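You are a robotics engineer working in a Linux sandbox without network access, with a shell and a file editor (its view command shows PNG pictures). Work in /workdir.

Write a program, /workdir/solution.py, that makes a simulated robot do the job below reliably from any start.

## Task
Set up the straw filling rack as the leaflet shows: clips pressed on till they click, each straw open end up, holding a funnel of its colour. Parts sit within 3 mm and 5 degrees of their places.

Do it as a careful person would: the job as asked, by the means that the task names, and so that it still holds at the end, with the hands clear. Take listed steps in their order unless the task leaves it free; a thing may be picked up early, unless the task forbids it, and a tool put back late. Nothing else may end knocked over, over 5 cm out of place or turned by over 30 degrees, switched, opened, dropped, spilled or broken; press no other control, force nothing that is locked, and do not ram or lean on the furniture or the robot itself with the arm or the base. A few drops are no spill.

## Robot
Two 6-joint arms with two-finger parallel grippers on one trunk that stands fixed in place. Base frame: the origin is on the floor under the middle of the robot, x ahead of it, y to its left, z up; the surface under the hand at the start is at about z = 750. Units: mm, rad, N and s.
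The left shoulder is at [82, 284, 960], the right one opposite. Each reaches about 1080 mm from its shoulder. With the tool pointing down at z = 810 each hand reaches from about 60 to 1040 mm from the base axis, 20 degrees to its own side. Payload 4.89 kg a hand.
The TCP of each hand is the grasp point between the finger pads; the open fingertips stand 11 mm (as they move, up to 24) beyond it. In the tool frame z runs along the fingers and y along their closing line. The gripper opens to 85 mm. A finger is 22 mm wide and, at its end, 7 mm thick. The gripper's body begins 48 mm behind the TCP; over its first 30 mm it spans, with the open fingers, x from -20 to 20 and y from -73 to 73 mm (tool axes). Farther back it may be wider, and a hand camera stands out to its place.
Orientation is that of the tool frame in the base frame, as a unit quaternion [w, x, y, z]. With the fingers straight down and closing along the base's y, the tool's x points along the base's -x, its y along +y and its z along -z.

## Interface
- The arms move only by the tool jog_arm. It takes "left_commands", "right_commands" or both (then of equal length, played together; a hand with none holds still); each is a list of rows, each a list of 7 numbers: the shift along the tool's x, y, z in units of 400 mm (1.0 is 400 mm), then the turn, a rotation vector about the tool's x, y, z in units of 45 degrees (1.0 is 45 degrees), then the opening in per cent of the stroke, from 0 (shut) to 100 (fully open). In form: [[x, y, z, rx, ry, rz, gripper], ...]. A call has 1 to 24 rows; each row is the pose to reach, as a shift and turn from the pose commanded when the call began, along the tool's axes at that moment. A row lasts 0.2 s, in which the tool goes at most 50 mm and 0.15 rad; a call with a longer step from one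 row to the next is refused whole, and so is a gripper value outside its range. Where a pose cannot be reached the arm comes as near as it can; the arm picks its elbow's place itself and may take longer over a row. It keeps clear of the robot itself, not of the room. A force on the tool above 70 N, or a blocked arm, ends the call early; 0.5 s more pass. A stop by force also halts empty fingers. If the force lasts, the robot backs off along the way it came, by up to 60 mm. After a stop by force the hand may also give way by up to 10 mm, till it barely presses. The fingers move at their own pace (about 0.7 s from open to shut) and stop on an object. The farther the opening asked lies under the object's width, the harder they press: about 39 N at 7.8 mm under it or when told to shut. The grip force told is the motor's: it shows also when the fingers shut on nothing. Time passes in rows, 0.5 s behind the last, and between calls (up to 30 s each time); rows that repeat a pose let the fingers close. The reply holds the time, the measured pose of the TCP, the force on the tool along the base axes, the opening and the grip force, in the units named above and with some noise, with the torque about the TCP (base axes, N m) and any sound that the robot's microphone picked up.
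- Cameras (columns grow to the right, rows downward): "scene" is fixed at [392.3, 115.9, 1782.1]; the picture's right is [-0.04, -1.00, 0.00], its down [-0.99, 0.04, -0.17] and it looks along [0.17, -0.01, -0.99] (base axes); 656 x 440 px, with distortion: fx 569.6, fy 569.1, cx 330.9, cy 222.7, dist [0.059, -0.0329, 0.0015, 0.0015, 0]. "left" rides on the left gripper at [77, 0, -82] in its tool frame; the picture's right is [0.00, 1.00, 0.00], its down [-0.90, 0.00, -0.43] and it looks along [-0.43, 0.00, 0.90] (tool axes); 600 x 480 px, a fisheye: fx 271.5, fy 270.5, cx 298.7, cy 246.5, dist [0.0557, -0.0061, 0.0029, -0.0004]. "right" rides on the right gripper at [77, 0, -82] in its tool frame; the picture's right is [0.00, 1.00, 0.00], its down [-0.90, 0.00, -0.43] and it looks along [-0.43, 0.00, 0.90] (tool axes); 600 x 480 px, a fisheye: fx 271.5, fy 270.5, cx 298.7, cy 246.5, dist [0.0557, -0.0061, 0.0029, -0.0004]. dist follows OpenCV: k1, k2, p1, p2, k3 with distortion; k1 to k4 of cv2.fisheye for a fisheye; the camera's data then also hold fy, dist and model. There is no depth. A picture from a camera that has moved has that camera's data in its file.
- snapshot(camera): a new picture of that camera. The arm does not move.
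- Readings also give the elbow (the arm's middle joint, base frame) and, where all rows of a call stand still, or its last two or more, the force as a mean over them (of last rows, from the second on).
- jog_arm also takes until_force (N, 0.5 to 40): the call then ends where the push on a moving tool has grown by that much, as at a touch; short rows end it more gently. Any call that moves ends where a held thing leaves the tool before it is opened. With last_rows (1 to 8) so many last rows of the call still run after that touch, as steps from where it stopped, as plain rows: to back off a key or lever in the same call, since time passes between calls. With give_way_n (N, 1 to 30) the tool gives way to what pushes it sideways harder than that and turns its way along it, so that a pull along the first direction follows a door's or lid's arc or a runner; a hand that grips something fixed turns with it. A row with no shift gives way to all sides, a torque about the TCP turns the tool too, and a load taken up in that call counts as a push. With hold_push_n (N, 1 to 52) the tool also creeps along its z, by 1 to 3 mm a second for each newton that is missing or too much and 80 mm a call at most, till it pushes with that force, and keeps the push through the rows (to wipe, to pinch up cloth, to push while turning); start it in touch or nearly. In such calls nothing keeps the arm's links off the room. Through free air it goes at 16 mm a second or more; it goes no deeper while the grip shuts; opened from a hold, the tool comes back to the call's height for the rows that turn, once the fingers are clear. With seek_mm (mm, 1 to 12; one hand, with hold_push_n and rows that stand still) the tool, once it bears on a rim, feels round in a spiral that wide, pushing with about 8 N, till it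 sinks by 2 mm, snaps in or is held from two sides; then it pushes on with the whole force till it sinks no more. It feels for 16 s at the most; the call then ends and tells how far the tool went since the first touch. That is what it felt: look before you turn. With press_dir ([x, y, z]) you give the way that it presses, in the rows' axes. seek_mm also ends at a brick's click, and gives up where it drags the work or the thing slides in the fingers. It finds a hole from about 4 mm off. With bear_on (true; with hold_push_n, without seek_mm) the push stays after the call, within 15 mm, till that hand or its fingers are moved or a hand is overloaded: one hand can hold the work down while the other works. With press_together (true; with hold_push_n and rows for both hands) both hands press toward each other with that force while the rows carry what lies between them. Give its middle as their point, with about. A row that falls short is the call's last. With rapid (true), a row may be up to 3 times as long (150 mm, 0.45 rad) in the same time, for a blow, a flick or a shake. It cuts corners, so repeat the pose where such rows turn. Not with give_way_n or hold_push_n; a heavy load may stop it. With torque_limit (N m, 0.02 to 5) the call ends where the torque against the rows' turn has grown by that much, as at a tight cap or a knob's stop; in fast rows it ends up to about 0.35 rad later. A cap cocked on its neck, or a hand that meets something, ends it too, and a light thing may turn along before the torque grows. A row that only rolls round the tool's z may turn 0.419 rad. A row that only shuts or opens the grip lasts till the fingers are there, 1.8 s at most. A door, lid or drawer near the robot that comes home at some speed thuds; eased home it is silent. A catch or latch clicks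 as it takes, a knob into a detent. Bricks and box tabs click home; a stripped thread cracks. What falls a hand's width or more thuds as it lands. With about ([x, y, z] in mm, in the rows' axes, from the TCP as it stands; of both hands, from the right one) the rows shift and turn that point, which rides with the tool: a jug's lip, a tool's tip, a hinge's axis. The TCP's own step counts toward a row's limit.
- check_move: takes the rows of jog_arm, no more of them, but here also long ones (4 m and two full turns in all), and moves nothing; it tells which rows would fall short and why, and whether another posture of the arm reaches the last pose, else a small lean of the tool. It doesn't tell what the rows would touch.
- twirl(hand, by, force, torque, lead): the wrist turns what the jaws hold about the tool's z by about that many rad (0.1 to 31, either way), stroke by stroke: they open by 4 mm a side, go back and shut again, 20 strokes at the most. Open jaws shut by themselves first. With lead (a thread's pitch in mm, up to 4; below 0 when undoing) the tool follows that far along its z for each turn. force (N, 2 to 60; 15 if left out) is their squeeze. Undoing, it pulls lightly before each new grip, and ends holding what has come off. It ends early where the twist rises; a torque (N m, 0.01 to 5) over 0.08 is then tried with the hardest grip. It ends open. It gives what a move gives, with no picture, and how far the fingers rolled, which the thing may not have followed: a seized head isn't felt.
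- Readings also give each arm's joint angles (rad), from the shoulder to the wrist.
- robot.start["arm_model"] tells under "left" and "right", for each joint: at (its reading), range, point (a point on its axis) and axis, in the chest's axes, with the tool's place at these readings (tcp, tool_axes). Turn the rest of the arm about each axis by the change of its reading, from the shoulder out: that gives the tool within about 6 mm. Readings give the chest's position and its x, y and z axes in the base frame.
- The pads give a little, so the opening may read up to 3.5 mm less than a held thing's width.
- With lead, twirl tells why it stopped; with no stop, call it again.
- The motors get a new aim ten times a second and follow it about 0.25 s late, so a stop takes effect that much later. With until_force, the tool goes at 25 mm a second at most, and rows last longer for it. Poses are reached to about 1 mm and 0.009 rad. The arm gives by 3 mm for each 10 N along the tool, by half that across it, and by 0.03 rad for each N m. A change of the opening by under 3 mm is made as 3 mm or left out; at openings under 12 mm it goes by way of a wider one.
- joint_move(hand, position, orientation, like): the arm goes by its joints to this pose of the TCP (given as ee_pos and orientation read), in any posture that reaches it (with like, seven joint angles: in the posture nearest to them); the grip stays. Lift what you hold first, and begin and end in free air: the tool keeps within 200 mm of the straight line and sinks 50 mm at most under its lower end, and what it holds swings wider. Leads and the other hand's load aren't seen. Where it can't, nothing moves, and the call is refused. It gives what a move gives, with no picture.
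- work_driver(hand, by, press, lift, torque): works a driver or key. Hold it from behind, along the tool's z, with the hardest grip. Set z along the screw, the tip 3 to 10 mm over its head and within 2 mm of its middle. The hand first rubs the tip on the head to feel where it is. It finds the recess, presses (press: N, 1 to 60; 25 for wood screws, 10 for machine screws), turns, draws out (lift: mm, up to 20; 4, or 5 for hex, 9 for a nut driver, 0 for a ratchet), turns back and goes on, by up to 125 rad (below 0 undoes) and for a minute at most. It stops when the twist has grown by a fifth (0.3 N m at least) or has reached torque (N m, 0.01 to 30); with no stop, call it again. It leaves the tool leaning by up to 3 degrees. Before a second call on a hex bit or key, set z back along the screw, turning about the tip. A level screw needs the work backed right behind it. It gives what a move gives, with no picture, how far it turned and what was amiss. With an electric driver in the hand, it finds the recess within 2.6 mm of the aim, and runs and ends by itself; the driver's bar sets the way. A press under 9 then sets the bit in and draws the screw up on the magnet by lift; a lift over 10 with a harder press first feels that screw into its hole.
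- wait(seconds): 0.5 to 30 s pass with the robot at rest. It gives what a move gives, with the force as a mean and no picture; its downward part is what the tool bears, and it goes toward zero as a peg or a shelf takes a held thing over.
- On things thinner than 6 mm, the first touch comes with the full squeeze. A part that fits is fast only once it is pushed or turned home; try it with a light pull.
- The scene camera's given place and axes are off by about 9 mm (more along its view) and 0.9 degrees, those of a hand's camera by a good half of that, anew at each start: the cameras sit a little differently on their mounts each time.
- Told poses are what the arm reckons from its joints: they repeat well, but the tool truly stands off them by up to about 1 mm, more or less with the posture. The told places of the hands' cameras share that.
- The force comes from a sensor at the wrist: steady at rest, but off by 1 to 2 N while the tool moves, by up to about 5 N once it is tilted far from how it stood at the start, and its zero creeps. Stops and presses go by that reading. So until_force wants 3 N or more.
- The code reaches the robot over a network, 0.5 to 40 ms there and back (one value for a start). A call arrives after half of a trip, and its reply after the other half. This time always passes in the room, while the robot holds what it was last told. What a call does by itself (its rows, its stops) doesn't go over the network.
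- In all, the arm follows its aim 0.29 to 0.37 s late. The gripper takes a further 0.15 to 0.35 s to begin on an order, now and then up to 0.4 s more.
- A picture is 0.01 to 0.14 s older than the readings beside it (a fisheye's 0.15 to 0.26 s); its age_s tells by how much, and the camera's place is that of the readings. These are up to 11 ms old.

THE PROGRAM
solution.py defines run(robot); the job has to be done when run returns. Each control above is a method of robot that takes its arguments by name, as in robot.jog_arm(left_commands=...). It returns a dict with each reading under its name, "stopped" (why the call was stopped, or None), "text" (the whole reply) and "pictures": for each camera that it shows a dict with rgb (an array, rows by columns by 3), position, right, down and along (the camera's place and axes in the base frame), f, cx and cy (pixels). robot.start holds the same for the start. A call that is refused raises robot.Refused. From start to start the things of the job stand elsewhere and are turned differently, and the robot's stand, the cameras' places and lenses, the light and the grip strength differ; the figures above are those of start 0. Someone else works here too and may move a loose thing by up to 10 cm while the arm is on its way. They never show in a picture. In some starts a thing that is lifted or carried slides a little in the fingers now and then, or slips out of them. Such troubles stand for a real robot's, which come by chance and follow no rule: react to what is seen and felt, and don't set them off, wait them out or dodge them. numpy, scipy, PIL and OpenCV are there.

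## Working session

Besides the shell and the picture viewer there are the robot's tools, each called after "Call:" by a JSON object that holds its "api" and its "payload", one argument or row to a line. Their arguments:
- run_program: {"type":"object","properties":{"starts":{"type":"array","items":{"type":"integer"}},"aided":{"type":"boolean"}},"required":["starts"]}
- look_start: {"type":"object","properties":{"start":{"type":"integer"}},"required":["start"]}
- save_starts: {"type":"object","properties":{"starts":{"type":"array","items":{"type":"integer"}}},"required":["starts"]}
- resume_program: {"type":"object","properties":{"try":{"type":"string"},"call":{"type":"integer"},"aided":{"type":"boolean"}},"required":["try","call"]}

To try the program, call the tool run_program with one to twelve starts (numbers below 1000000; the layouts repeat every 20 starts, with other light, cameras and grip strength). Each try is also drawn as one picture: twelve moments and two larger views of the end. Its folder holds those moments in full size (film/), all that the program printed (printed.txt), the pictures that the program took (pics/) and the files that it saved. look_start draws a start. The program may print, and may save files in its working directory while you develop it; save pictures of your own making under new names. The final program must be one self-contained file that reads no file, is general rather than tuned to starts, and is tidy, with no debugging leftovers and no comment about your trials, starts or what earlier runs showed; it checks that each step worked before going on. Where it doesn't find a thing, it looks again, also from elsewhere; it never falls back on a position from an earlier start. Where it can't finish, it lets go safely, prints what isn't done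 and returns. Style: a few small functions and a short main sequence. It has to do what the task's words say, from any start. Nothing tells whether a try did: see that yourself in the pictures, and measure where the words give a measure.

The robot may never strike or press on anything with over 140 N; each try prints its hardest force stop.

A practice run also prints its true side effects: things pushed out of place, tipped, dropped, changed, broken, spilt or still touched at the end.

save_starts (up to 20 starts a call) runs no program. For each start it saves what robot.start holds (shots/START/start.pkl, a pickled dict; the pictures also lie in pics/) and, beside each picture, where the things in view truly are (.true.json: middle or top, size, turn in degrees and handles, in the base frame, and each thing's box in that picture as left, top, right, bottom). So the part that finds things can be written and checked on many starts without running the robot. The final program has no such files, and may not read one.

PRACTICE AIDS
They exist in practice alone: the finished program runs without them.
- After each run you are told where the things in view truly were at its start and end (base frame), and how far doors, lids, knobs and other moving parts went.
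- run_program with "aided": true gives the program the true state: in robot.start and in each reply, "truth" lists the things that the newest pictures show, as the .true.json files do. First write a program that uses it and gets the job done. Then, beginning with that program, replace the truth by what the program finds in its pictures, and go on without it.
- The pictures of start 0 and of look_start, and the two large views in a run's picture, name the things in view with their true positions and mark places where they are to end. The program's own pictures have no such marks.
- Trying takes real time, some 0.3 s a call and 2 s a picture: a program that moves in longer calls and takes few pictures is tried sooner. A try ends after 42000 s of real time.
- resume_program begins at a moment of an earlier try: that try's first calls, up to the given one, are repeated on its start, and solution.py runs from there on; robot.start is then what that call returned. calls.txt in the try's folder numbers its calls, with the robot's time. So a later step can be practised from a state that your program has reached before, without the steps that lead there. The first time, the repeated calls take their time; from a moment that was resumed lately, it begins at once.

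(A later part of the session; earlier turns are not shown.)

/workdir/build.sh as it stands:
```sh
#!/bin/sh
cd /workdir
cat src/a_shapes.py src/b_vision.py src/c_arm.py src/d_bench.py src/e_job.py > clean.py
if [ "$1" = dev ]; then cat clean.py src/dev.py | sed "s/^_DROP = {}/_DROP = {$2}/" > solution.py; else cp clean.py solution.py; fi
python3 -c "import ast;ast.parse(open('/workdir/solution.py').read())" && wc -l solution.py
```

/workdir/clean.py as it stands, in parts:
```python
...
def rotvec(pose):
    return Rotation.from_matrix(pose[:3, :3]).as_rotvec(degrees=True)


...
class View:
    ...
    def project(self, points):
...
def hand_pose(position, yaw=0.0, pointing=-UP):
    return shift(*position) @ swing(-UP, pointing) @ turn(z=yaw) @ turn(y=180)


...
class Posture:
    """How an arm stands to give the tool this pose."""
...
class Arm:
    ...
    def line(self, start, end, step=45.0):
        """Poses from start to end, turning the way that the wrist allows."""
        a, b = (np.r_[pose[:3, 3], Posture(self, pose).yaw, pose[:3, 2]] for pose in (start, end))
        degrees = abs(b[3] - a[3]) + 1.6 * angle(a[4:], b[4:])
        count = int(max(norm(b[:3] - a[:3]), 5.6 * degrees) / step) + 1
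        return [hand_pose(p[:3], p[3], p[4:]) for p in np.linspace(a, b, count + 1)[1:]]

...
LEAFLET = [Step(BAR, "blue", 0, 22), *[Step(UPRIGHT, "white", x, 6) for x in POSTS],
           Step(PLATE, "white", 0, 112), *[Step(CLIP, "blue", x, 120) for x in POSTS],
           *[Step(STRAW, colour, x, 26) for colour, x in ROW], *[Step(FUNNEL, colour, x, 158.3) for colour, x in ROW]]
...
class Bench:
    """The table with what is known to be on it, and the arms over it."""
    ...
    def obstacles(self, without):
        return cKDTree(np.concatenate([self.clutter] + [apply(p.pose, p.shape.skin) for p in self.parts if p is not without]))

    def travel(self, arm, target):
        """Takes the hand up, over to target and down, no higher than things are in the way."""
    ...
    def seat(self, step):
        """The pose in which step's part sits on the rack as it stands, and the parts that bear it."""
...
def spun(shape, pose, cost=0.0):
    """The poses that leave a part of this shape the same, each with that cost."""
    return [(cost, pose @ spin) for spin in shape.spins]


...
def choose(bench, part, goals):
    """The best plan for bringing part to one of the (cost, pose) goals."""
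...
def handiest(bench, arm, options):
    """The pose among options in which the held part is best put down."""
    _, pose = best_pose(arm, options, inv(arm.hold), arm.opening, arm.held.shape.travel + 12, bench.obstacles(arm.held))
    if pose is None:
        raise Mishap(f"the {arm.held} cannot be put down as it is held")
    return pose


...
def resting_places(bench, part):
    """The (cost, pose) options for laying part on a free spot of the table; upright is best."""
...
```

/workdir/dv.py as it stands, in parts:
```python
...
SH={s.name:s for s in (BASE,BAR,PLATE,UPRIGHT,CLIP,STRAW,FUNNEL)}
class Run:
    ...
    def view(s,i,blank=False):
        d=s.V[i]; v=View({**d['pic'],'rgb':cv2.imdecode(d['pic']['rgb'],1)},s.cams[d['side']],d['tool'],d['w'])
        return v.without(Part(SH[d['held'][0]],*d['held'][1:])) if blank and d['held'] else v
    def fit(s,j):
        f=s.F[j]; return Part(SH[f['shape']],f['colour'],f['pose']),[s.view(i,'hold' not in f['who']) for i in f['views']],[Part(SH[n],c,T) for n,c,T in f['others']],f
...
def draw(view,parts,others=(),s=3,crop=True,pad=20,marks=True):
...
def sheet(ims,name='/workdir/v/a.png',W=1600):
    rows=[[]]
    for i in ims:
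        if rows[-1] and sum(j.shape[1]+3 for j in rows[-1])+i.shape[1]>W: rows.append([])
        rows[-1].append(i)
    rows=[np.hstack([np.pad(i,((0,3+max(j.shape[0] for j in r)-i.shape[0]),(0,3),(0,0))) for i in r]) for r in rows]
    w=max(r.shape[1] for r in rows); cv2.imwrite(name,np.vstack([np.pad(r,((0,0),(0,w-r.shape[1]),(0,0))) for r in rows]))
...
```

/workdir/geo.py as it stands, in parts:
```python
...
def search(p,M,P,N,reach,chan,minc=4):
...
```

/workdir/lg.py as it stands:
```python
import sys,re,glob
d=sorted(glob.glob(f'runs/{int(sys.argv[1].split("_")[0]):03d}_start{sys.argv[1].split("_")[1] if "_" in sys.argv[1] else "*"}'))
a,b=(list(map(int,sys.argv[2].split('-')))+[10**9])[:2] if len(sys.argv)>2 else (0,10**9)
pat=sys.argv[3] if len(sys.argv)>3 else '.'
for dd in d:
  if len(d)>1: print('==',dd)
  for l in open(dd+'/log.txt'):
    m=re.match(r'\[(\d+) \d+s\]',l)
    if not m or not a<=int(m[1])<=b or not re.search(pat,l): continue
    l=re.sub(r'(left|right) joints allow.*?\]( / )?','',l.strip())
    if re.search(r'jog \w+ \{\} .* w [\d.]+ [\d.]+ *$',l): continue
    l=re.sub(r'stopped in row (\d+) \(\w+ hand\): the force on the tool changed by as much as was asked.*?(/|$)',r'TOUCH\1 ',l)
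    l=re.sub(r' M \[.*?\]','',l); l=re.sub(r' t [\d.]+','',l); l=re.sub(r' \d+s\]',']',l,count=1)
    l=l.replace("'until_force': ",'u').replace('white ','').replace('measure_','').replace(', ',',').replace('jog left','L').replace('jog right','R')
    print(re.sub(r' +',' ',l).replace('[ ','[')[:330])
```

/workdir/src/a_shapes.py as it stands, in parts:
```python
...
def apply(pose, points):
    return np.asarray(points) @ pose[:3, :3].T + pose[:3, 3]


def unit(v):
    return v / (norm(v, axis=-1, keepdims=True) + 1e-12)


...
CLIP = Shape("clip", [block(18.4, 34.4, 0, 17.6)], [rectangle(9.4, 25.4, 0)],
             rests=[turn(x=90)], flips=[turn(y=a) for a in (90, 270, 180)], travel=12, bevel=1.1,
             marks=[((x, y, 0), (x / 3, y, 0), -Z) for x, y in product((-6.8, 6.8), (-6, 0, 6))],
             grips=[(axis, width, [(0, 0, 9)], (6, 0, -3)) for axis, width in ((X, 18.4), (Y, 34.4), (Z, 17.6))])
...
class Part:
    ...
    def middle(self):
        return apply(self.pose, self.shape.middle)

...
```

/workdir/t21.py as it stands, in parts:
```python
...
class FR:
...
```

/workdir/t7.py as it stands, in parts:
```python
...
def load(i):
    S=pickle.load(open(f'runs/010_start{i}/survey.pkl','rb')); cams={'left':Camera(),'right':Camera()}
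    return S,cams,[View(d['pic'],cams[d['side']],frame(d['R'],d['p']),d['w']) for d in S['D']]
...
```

```bash
cd /workdir && cat >> dv.py <<'E'
E
cat > st.py <<'E'
from t21 import *
def bench_at(R,call):
    S=[s for s in R.D['S'] if s['call']<=call][-1]; b=Bench(FR); P=lambda t:Part(SH[t[0]],t[1],t[2])
    b.base=P(S['rack'][0]); b.mounted={LEAFLET[i]:P(t) for i,t in zip(S['steps'],S['rack'][1:])}; b.loose=[P(t) for t in S['loose']]
    b.clutter=S['clutter'].astype(float); b.spots=S['spots']; b.S=S
    for a in b.arms: a.camera=R.cams[a.side]
    return b
def pst(a,T):
    p=Posture(a,T); return f"p {T[:3,3].round()} z {T[:3,2].round(2)} camup {T[2,0]:.1f} ok {p.possible} spare {p.spare:.0f} roll {p.roll:.0f} wrist {p.joints[6].round()} knuckle {p.joints[7].round()} end {p.joints[0].round()}"
E
cat > t25.py <<'E'
from st import *
R=Run('17_25')
for call,xy in ((490,(495,-414)),(714,(420,20)),(849,(453,-26)),(904,(453,-26))):
    b=bench_at(R,call); f=[f for f in R.F if f['who']=='inspect' and R.V[f['views'][0]]['call']<call][-1]
    p=min(b.loose,key=lambda p:norm(p.middle[:2]-xy)); p.pose=f['pose']
    pl=choose(b,p,spun(CLIP,b.seat(LEAFLET[4 if call<720 else 5])[0])); print(call,pl.arm.side,pst(pl.arm,pl.start@pl.grip))
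R=Run('17_24'); b=bench_at(R,240); a=b.arms[1]; p=R.fit(49)[0]; a.hold=inv(R.V[80]['tool'])@p.pose; a.held=p; a.opening=34
print(pst(a,R.V[80]['tool'])); print(pst(a,handiest(b,a,resting_places(b,p))@inv(a.hold)))
E
python3 t25.py; python3 - <<'E'
import cv2,glob,numpy as np
ims=[cv2.imread(sorted(glob.glob(f'/workdir/runs/017_start{s}/film/*.png'))[-1]) for s in (21,24)]
cv2.imwrite('/workdir/v/a.png',np.hstack([cv2.resize(i,(640,440)) for i in ims]))
E
```

```text
490 right p [ 478. -428.  775.] z [ 0.62  0.51 -0.59] camup 0.8 ok True spare 637 roll 87 wrist [ 328. -550.  919.] knuckle [ 267. -471.  924.] end [ 160. -552.  924.]
714 right p [411.  39. 775.] z [ 0.35 -0.72 -0.6 ] camup 0.8 ok True spare 215 roll -46 wrist [326. 214. 920.] knuckle [280. 145. 975.] end [391.  70. 975.]
849 right p [453.  -4. 775.] z [ 0.01 -0.82 -0.57] camup 0.8 ok True spare 160 roll -28 wrist [451. 195. 913.] knuckle [404. 144. 985.] end [502.  53. 985.]
904 right p [453.  -4. 775.] z [ 0.   -0.83 -0.56] camup 0.8 ok True spare 158 roll -28 wrist [452. 196. 911.] knuckle [405. 146. 984.] end [503.  54. 984.]
p [550. 310. 940.] z [-0.01  0.86 -0.5 ] camup 0.9 ok True spare 173 roll 144 wrist [ 552.  101. 1062.] knuckle [494.  60. 991.] end [573. -49. 991.]
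p [ 372. -268.  781.] z [ 0.33  0.34 -0.88] camup -0.5 ok True spare 702 roll -58 wrist [ 291. -349.  994.] knuckle [ 198. -322.  970.] end [ 160. -450.  970.]
```

View /workdir/v/a.png

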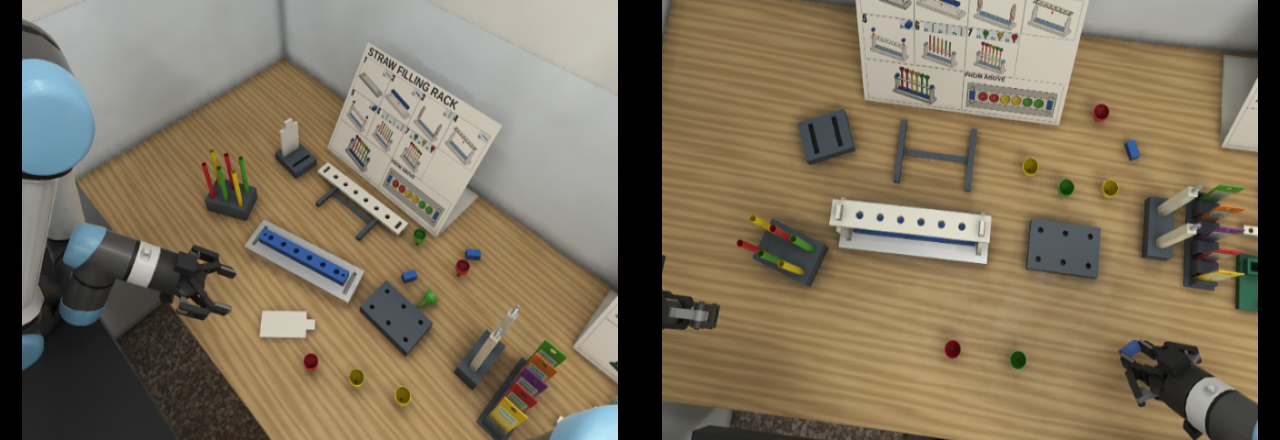

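```bash
cd /workdir && ./build.sh >/dev/null && cat clean.py - > solution.py <<'E'

def run(robot):
    import pickle, re
    b = Bench(robot); rng = np.random.default_rng(1); out = []
    for a in b.arms: b.travel(a, a.home)
    while len(out) < 500:
        a = b.arms[len(out) % 2]
        t, az = rng.uniform(0, 1.35), rng.uniform(-np.pi, np.pi)
        T = hand_pose((rng.uniform(280, 700), a.sign * rng.uniform(-250, 600), rng.uniform(770, 1000)), rng.uniform(-180, 180), np.array([np.sin(t) * np.cos(az), np.sin(t) * np.sin(az), -np.cos(t)]))
        p = Posture(a, T)
        if p.spare < 0 or abs(p.roll) > 160 or p.joints[6][0] < 150: continue
        P = a.line(a.home, T, 5); P = [P[i] for i in np.linspace(0, len(P) - 1, 25).round().astype(int)[1:]]
        rows = [np.r_[s[:3, 3] / 400, rotvec(s) / 45, 100].tolist() for s in inv(a.aim) @ np.array(P)]
        try: r = robot.check_move(**{f"{a.side}_commands": rows})
        except robot.Refused as e: r = {"text": "REFUSED " + str(e)}
        out.append((a.side, P, {k: v for k, v in r.items() if k != "pictures"}))
    pickle.dump(out, open("probe.pkl", "wb"))
    for k, n in Counter(re.sub(r"-?[\d.]+", "#", o[2]["text"])[:260] for o in out).most_common(6): print(n, k)
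E
```

```text
(no output)
```

Call:
{"api": "run_program", "payload": {
  "starts": [0],
  "aided": true
}}

```text
start 0: the program ran to its end; ended at 27 s after 502 calls; force stops 0; side effects: none; picture: runs/018_start0/film.png
truly, at the start (base frame, mm): filling rack base middle [550.0, 127.0, 767.0], turned -88.0 degrees; well bar middle [644.0, 106.0, 773.0], turned -87.0 degrees; guide plate middle [735.0, 97.0, 768.0], turned -83.0 degrees; white upright middle [697.0, 368.0, 820.0], turned -127.0 degrees; white upright middle [667.0, 328.0, 820.0], turned -127.0 degrees; red straw middle [539.0, 357.0, 832.0], turned -90.0 degrees; red funnel middle [425.0, 122.0, 772.0], turned -91.0 degrees; red straw middle [494.0, 397.0, 832.0], turned -90.0 degrees; red funnel middle [668.0, -103.0, 772.0], turned -171.0 degrees; yellow straw middle [495.0, 317.0, 832.0], turned -90.0 degrees; yellow funnel middle [831.0, -201.0, 772.0], turned -17.0 degrees; yellow straw middle [538.0, 397.0, 832.0], turned -90.0 degrees; yellow funnel middle [739.0, -105.0, 772.0], turned -55.0 degrees; green straw middle [495.0, 357.0, 832.0], turned -90.0 degrees; green funnel middle [711.0, -170.0, 772.0], turned 50.0 degrees; green straw middle [539.0, 317.0, 832.0], turned -90.0 degrees
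truly, at the end (base frame, mm): filling rack base middle [550.0, 127.0, 767.0], turned -88.0 degrees; well bar middle [644.0, 106.0, 773.0], turned -87.0 degrees; guide plate middle [735.0, 97.0, 768.0], turned -83.0 degrees; white upright middle [697.0, 368.0, 820.0], turned -127.0 degrees; white upright middle [667.0, 328.0, 820.0], turned -127.0 degrees; red straw middle [539.0, 357.0, 832.0], turned -90.0 degrees; red funnel middle [425.0, 122.0, 772.0], turned -91.0 degrees; red straw middle [494.0, 397.0, 832.0], turned -90.0 degrees; red funnel middle [668.0, -103.0, 772.0], turned -171.0 degrees; yellow straw middle [495.0, 317.0, 832.0], turned -90.0 degrees; yellow funnel middle [831.0, -201.0, 772.0], turned -17.0 degrees; yellow straw middle [538.0, 397.0, 832.0], turned -90.0 degrees; yellow funnel middle [739.0, -105.0, 772.0], turned -55.0 degrees; green straw middle [495.0, 357.0, 832.0], turned -90.0 degrees; green funnel middle [711.0, -170.0, 772.0], turned 50.0 degrees; green straw middle [539.0, 317.0, 832.0], turned -90.0 degrees
444 every row is in reach
10 right hand would fall short: row # (row #: joint # at its end (# is at the shoulder); short by # mm and # rad; another posture of the arm reaches the last pose)
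4 left hand would fall short: row #, # (row #: joint # at its end (# is at the shoulder); short by # mm and # rad; another posture of the arm reaches the last pose)
4 left hand would fall short: row #, #, #, # (row #: the arm would meet the robot's body; short by # mm and # rad; no clear posture reaches the last pose from here; it does with the tool turned by [#, #, #] rad about the base axes)
4 left hand would fall short: row #, #, # (row #: joint # at its end (# is at the shoulder); short by # mm and # rad; another posture of the arm reaches the last pose)
3 right hand would fall short: row #, # (row #: joint # at its end (# is at the shoulder); short by # mm and # rad; another posture of the arm reaches the last pose)
```

```bash
cd /workdir && cat > t26.py <<'E'
from st import *
import re
b=Bench(FR); O=pickle.load(open('runs/018_start0/probe.pkl','rb')); A={a.side:a for a in b.arms}
def feats(a,T):
    p=Posture(a,T); J=p.joints; e=J[5]-a.shoulder; h=unit((J[6]-a.shoulder)[:2])
    j2=np.degrees(np.arctan2(np.sign(e[:2]@h)*norm(e[:2]),e[2]))
    pts=np.r_[J,[apply(T,(0,0,-150))]]
    return np.array([807-p.spare,j2,norm(pts[:,:2],axis=1).min(),pts[[0,6,7]][:,0].min(),J[6][0],p.roll])
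ok=[];bad=[]
for side,P,r in O:
    t=r['text']; m=re.search(r'\(row (\d+): (.*?);',t); n=int(m[1])-1 if m else 24
    ok+=[feats(A[side],T) for T in P[:n]]
    if m: bad.append((m[2][:32].replace('the arm would ',''),feats(A[side],P[n]).round(),Posture(A[side],P[n]).possible,P[n][:3,2].round(1)*[1,A[side].sign,1]))
from collections import defaultdict
G=defaultdict(list)
for x in bad: G[x[0]].append(x)
for k,v in G.items():
    print(k,len(v)); F=np.array([x[1] for x in v])
    if 'joint' in k and len(v)>6: print('  ',F.min(0),F.max(0))
    else:
        for x in v: print('  ',*x[1:])
print(np.min(ok,0))
E
python3 t26.py
```

```text
meet the robot's b 25
   [626.  39. 273. 268. 321.  47.] True [ 0.7  0.5 -0.5]
   [637.  46. 268. 270. 321. -83.] True [ 0.8  0.4 -0.4]
   [143. -34. 360. 130. 254. -72.] False [ 0.5  0.4 -0.8]
   [147. -23. 378. 157. 293. 145.] True [ 0.2  0.  -1. ]
   [516.  18. 455. 523. 601. 125.] True [-0.3  0.9 -0.4]
   [314. -53. 112.  76. 235.  49.] False [ 0.4 -0.3 -0.9]
   [139. -27. 313. 130. 286.  28.] True [ 0.6 -0.2 -0.8]
   [143. -22. 306. 128. 273. 130.] True [ 0.7  0.3 -0.6]
   [ 484.   52.  183.  174.  196. -140.] False [ 0.8 -0.4 -0.4]
   [176. -47. 113.  70. 216.  91.] False [ 0.6 -0.5 -0.6]
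   [134. -45. 303. 101. 244.  49.] False [ 0.7 -0.1 -0.7]
   [143. -20. 316. 131. 294. -61.] True [ 0.3  0.1 -0.9]
   [146.   6. 460. 162. 321. 131.] True [ 0.7 -0.4 -0.6]
   [268.  53. 252. 181. 243. 115.] False [ 0.8  0.3 -0.6]
   [481.  28. 502. 531. 638. -55.] True [-0.   0.8 -0.5]
   [132. -46. 331. 105. 224. -50.] False [ 0.4  0.3 -0.9]
   [141. -15. 322. 111. 276.  34.] True [ 0.1  0.  -1. ]
   [178. -50. 144.  82. 236. -89.] False [ 0.5 -0.7 -0.5]
   [ 149.   -4.  410.  182.  297. -115.] True [ 0.8 -0.1 -0.6]
   [146. -15. 345. 175. 269. 113.] True [ 0.5  0.3 -0.8]
   [671.  43. 285. 311. 359. -94.] True [ 0.6  0.7 -0.4]
   [258. -56. 306.  92. 251. -10.] False [ 0.4 -0.4 -0.8]
   [149.   9. 344. 200. 275.   3.] True [ 0.6  0.4 -0.7]
   [142.   2. 434. 136. 302. 111.] True [ 0.6 -0.3 -0.7]
   [227. -53. 197.  90. 257. -74.] False [ 0.4 -0.4 -0.8]
joint 6 at its end (1 is at the  27
   [ 165.  -15.  171.  162.  219. -158.] [721.  59. 669. 651. 769. 156.]
meet the other arm 3
   [554.  31. 195. 148. 181.  38.] False [ 0.6  0.6 -0.5]
   [741.  61. 233. 252. 284. 107.] True [ 0.3  0.7 -0.6]
   [549.  40. 214. 167. 209.  -5.] False [ 0.6  0.4 -0.7]
joint 4 at its end (1 is at the  1
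   [231.  53. 407. 261. 296. 133.] True [ 0.9  0.3 -0.2]
[ 150.41  -54.09  106.53   71.85  163.28 -159.08]
```

```bash
cd /workdir && cat runs/01[67]*/log.txt | grep TOUCH -c; for r in 16 17; do python3 lg.py $r 0 'until_force' | grep -oE ' w (29|3[0-2]|1[012])\.[0-9] [0-9.]+ TOUCH' | awk '{print int($2), int($3/3)*3}' ; done | sort | uniq -c | tr '\n' ';'; python3 lg.py 17_25 2295-2400 'STOCK|MISH|PLAN' | cut -c1-120; cat > t27.py <<'E'
from st import *
R=Run(sys.argv[1]); b=bench_at(R,int(sys.argv[2])); xy=list(map(float,sys.argv[3:5]))
P=np.r_[xy,770]; vs=sorted(b.S['views'],key=lambda i:norm(R.V[i]['tool'][:2,3]-xy))[:3]; ims=[]
for i in vs:
    v=R.view(i); im=draw(v,b.loose,b.parts,s=3,crop=False)[::-1,::-1]; u=(v.project(P)*3).astype(int); ims.append(np.pad(im,((200,200),(200,200),(0,0)))[u[1]:u[1]+400,u[0]:u[0]+400][::-1,::-1])
H=np.zeros((100,100)); q=b.obstacles(None).data; q=q[np.argsort(q[:,2])]; k=((q[:,:2]-xy)/4+50).astype(int); m=((k>=0)&(k<100)).all(1); H[tuple(k[m].T)]=q[m,2]-750
ims.append(cv2.resize(cv2.applyColorMap(np.clip(np.sqrt(np.maximum(H,0))*16,0,255).astype(np.uint8),cv2.COLORMAP_TURBO),None,fx=4,fy=4,interpolation=0)[::-1,::-1]); sheet(ims,W=1700)
E
python3 t27.py 17_25 2500 876 -158
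```

```text
0
     14 11 15;     17 11 18;      6 11 21;      1 12 15;     19 12 18;      1 30 18;      2 30 3;      3 31 15;      1 31 39;      4 32 15;      2 32 18;      1 32 33;      1 32 39;      1 32 42;      1 32 45;      1 32 48;[2295] PLAN right green funnel [835.38 -314.92 772.88] yaw 88.88 tilt 0.63 cost 0.46 w 32 tip [0. 0. 31.] lean 0 tilts [
[2308] MISHAP the green funnel slipped out of the fingers
[2342] STOCK blue clip [494.91 -413.76 760.07] yaw -141.60 tilt 1.58 0.86
[2342] STOCK green funnel [728.85 -368.39 773.25] yaw 76.32 tilt 0.31 0.93
[2342] STOCK green funnel [875.75 -158.16 762.32] yaw 113.04 tilt 68.14 0.9
[2351] PLAN right green funnel [728.85 -368.39 773.25] yaw 76.32 tilt 0.31 cost 0.84 w 32 tip [1. 0. 31.] lean -12 tilts
[2378] MISHAP the fingers cannot get at the green funnel
```

View /workdir/v/a.png

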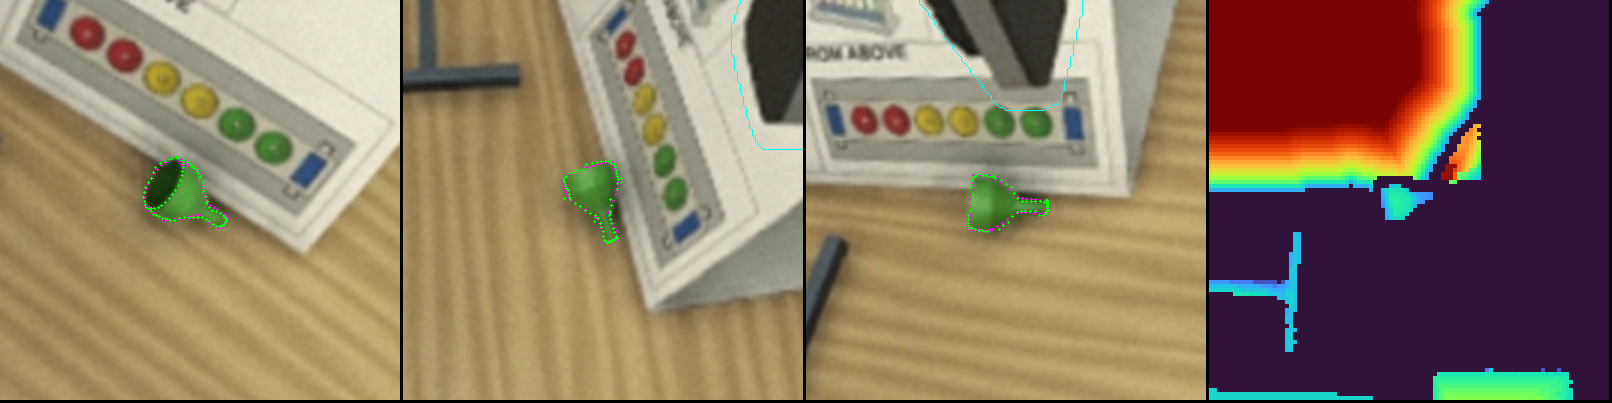

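```bash
cd /workdir && cat build.sh && wc -l src/*.py && cat src/a_shapes.py
```

```text
#!/bin/sh
cd /workdir
cat src/a_shapes.py src/b_vision.py src/c_arm.py src/d_bench.py src/e_job.py > clean.py
if [ "$1" = dev ]; then cat clean.py src/dev.py | sed "s/^_DROP = {}/_DROP = {$2}/" > solution.py; else cp clean.py solution.py; fi
python3 -c "import ast;ast.parse(open('/workdir/solution.py').read())" && wc -l solution.py
  263 src/a_shapes.py
  363 src/b_vision.py
  137 src/c_arm.py
  186 src/d_bench.py
   85 src/dev.py
  339 src/e_job.py
 1373 total
"""Sets up the straw filling rack: well bar, uprights, guide plate, clips, straws, funnels.

The hand cameras survey the table and are calibrated on the rack's base. Each part is
found by its colour and shape, and measured by fitting its edges: where it lies, in the
fingers over its place, and once more after it is let go.

Poses are 4 x 4 matrices, lengths are in mm, angles in degrees. A part's frame has its
origin in the middle of its foot, z up and x along the rack, as the part is to end.
"""
from collections import Counter
from dataclasses import dataclass, replace
from functools import lru_cache
from itertools import product

import cv2
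import numpy as np
from numpy.linalg import inv, norm
from scipy import ndimage
from scipy.spatial import cKDTree
from scipy.spatial.transform import Rotation

TABLE = 750.0
FULLY_OPEN = 85.0
FINGER_ROOM = 12.0
X, Y, Z = np.eye(3)
UP = Z


# ---------------------------------------------------------------- geometry

def shift(x=0.0, y=0.0, z=0.0):
    pose = np.eye(4)
    pose[:3, 3] = x, y, z
    return pose


def turn(x=0.0, y=0.0, z=0.0):
    """The turn by this rotation vector."""
    pose = np.eye(4)
    pose[:3, :3] = cv2.Rodrigues(np.radians([float(x), y, z]))[0]
    return pose


def rotvec(pose):
    return Rotation.from_matrix(pose[:3, :3]).as_rotvec(degrees=True)


def frame(axes, origin):
    pose = shift(*origin)
    pose[:3, :3] = Rotation.from_matrix(axes).as_matrix()
    return pose


def apply(pose, points):
    return np.asarray(points) @ pose[:3, :3].T + pose[:3, 3]


def unit(v):
    return v / (norm(v, axis=-1, keepdims=True) + 1e-12)


def dot(a, b):
    return (a * b).sum(-1)


def angle(a, b):
    return np.degrees(np.arctan2(norm(np.cross(a, b)), np.dot(a, b)))


def swing(a, b):
    """The shortest turn that takes direction a to direction b."""
    return turn(*unit(np.cross(a, b) + [1e-9, 0, 0]) * angle(a, b))


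def ramp(value, low, high):
    return np.clip((value - low) / (high - low), 0, 1)


def level(origin, along):
    """The level frame whose x points as near to along as it can."""
    return shift(*origin) @ turn(z=np.degrees(np.arctan2(along[1], along[0])))


# ---------------------------------------------------------------- the kit's shapes

def rectangle(length, width, z, x=0.0):
    return np.array([[x + a * length / 2, b * width / 2, z]
                     for a, b in ((1, -1), (1, 1), (-1, 1), (-1, -1))])


def circle(diameter, z, x=0.0):
    a = np.linspace(0, 2 * np.pi, 32, endpoint=False)
    return np.c_[x + np.cos(a) * diameter / 2, np.sin(a) * diameter / 2, np.full(32, z)]


def strung(start, end, face, other):
    """Samples along an edge: point, direction and the normals of its two faces."""
    length = norm(end - start)
    count = 1 if length < 4 else max(6, int(length / 3))
    inset = min(length / 2, 1.2) / length
    return [(start + (end - start) * t, unit(end - start), face, other)
            for t in np.linspace(inset, 1 - inset, count)]


class Solid:
    """The convex body between a lower and an upper outline."""

    def __init__(self, lower, upper):
        self.corners = np.r_[lower, upper]
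        sides = unit(np.cross(lower - np.roll(lower, 1, 0), upper - lower))
        self.normals = np.r_[sides, [UP, -UP]]
        self.offsets = dot(self.normals, np.r_[lower, upper[:1], lower[:1]])
        self.rim, self.edges = [], []
        for i, side in enumerate(sides):
            self.rim += strung(upper[i - 1], upper[i], UP, side)
            self.edges += strung(lower[i - 1], lower[i], -UP, side)
            self.edges += strung(lower[i - 1], upper[i - 1], sides[i - 1], side)

    def distance(self, points):
        return (points @ self.normals.T - self.offsets).max(-1)

    def entry(self, eye, points):
        """Where the rays from eye enter the body: 1 at the points, inf for a miss."""
        slope = (points - eye) @ self.normals.T + 1e-9
        t = (self.offsets - self.normals @ eye) / slope
        near, far = np.where(slope < 0, t, 0).max(1), np.where(slope > 0, t, np.inf).min(1)
        return np.where(near < far, near, np.inf)


def block(length, width, low, high):
    return Solid(rectangle(length, width, low), rectangle(length, width, high))


def turned(*profile):
    """The solids of a round body, from its diameters and their heights."""
    return [Solid(circle(*a), circle(*b)) for a, b in zip(profile, profile[1:])]


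def filled(solids, step, near=-np.inf, far=0.01):
    """Grid points whose distance from the solids lies between near and far."""
    corners = np.concatenate([s.corners for s in solids])
    axes = [np.linspace(a, b, int((b - a) / step) + 2)
            for a, b in zip(corners.min(0) - 0.99 * far, corners.max(0) + 0.99 * far)]
    points = np.stack(np.meshgrid(*axes), -1).reshape(-1, 3)
    distance = np.min([s.distance(points) for s in solids], 0)
    return points[(distance > near) & (distance < far)]


class Shape:
    """A kind of part.

    holes: outlines of its openings, which face up or, at z = 0, down.
    rests: the turns in which it may lie about, the handiest first.
    flips: the turns about its middle after which only the marks tell a difference.
    marks: (a light point, a dark point near it, the way that both face).
    grips: (closing axis, width, pinch points, how far the fingertips reach past them).
    travel: how far it slides into its place.
    """

    def __init__(self, name, solids, holes=(), rests=(), flips=(), marks=(), grips=(), travel=0, bevel=0, flat=False):
        self.name, self.solids, self.marks = name, solids, np.array(marks)
        self.grips, self.travel, self.bevel = grips, travel, bevel
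        self.round = len(solids[0].corners) > 8
        self.corners = np.concatenate([s.corners for s in solids])
        self.height = self.corners[:, 2].max()
        self.middle = UP * (self.corners[:, 2].min() + self.height) / 2
        self.feet = np.outer((-1, 1), X * 125) if self.corners[:, 0].max() > 100 else np.zeros((1, 3))
        self.rests = [np.eye(4), *rests]
        self.flips = [shift(*self.middle) @ flip @ shift(*-self.middle) for flip in (np.eye(4), *flips)]
        self.spins = [turn(z=a) for a in range(0, 360, 15 if self.round else 180)]
        outer = [e for s in solids for e in s.rim + ([] if flat else s.edges)
                 if self.round or min(other.distance(e[0] + 0.2 * (e[2] - e[3])) for other in solids) > 0]
        inner = [e for h in holes for a, b in zip(h, np.roll(h, -1, 0))
                 for e in strung(a, b, UP if a[2] else -UP, unit(np.cross(UP, b - a)))]
        self.edges = np.array(outer + inner)
        self.on_hole = np.arange(len(self.edges)) >= len(outer)
        self.skin = filled(solids, 1.5, near=-1.5)


WELLS = np.arange(-95.0, 96.0, 38.0)
POSTS = (-132.0, 132.0)

BASE = Shape("base", [block(300, 90, 0, 22)], [rectangle(9.8, 61.8, 22, x) for x in POSTS], flat=True)
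BAR = Shape("well bar", [block(244, 32, 0, 18)],
            [circle(13.4, 18, x) for x in WELLS] + [circle(7.4, 18, x) for x in (-112, 112)],
            rests=[turn(y=90), turn(x=90)], flips=[turn(x=180)], travel=12,
            marks=[((x + 19, 0, 18), (x, 0, 18), Z) for x in WELLS[:-1]],
            grips=[(Y, 32, [(x, 0, 11) for x in (0, -30, 30, -105, 105)], (8, 2, -2)),
                   (Z, 18, [(x, 0, 9) for x in (0, -105, 105)], (4,))])
UPRIGHT = Shape("upright", [block(8, 60, 0, 106), block(8, 24, 106, 126)],
                rests=[turn(y=90), turn(x=90)], travel=16, bevel=1.1,
                grips=[(X, 8, [(0, 0, 108), (0, 0, 53), (0, 0, 15)], (12,)),
                       (Y, 60, [(0, 0, 92), (0, 0, 53), (0, 0, 15)], (8, 0, -4, -7))])
PLATE = Shape("guide plate", [block(296, 44, 0, 8)],
              [circle(13.4, 8, x) for x in WELLS] + [rectangle(9.4, 25.4, 8, x) for x in POSTS],
              travel=20, flat=True, grips=[(Y, 44, [(x, 0, 4) for x in (0, -35, 35)], (3, 1, -1))])
CLIP = Shape("clip", [block(18.4, 34.4, 0, 17.6)], [rectangle(9.4, 25.4, 0)],
             rests=[turn(x=90)], flips=[turn(y=a) for a in (90, 270, 180)], travel=12, bevel=1.1,
             marks=[((x, y, 0), (x / 3, y, 0), -Z) for x, y in product((-6.8, 6.8), (-6, 0, 6))],
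             grips=[(axis, width, [(0, 0, 9)], (6, 0, -3)) for axis, width in ((X, 18.4), (Y, 34.4), (Z, 17.6))])
STRAW = Shape("straw", turned((12, 10), (12, 150)), [circle(10.4, 150)],          # over a white plug
              rests=[turn(y=90)], flips=[turn(y=180)], travel=94,
              marks=[((0, 0, 5), (0, 0, 155), side) for side in (X, Y, -X, -Y)],
              grips=[(Y, 12, [(0, 0, z) for z in (135, 115, 80, 50, 20)], (12, 3, 0, -2))])
FUNNEL = Shape("funnel", turned((8, 0), (8, 16), (32, 32), (32, 44)), [circle(29.6, 44)],
               rests=[turn(y=a) for a in (70, 95, 180)], travel=17,
               grips=[(Y, 32, [(0, 0, 38)], (7, 2)), (Y, 8, [(0, 0, 4)], (6,))])


@dataclass(eq=False)
class Part:
    shape: Shape
    colour: str
    pose: np.ndarray

    def __str__(self):
        return f"{self.colour} {self.shape.name}"

    @property
    def middle(self):
        return apply(self.pose, self.shape.middle)

    @property
    def top(self):
        return apply(self.pose, Z * self.shape.height)

    @property
    def stands(self):
        return angle(self.pose[:3, 2], UP) < 12

    def entry(self, eye, points):
        back = inv(self.pose)
        return np.min([s.entry(apply(back, eye), apply(back, points)) for s in self.shape.solids], 0)


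# ---------------------------------------------------------------- the gripper's shape

def fingertip(opening):
    """How far the fingertips stand beyond the TCP."""
    return np.sqrt(57.0 ** 2 - (opening / 2 - 5.5) ** 2) - 32.5


def gripper(opening):
    """The solids of fingers, links, body and camera, in the tool's frame."""
    def level(length, inner, outer, z):
        return rectangle(length, abs(outer - inner), z) + Y * (inner + outer) / 2

    pad, tip = opening / 2, fingertip(opening)
    solids = []
    for s in (1, -1):
        levels = [level(40, s * 5, s * 66, -85), level(39, s * (pad + 1), s * (pad + 32), tip - 50),
                  level(28, s * (pad + 1), s * (pad + 27), tip - 40),
                  level(22, s * pad, s * (pad + 12), tip - 35), level(22, s * pad, s * (pad + 7), tip)]
        solids += [Solid(a, b) for a, b in zip(levels, levels[1:])]
    return solids + [Solid(rectangle(60, 80, -85), rectangle(40, 50, -48)), *turned((86, -190), (86, -85)),
                     Solid(rectangle(80, 44, -135, 65), rectangle(44, 44, -74, 82))]


@lru_cache(None)
def gripper_points(opening):
    solids = gripper(opening)
    edges = np.array([edge[0] for solid in solids for edge in solid.rim + solid.edges])
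    return np.r_[edges[edges[:, 2] > -30], edges[edges[:, 2] <= -30][::5], np.concatenate([s.corners for s in solids])]
```

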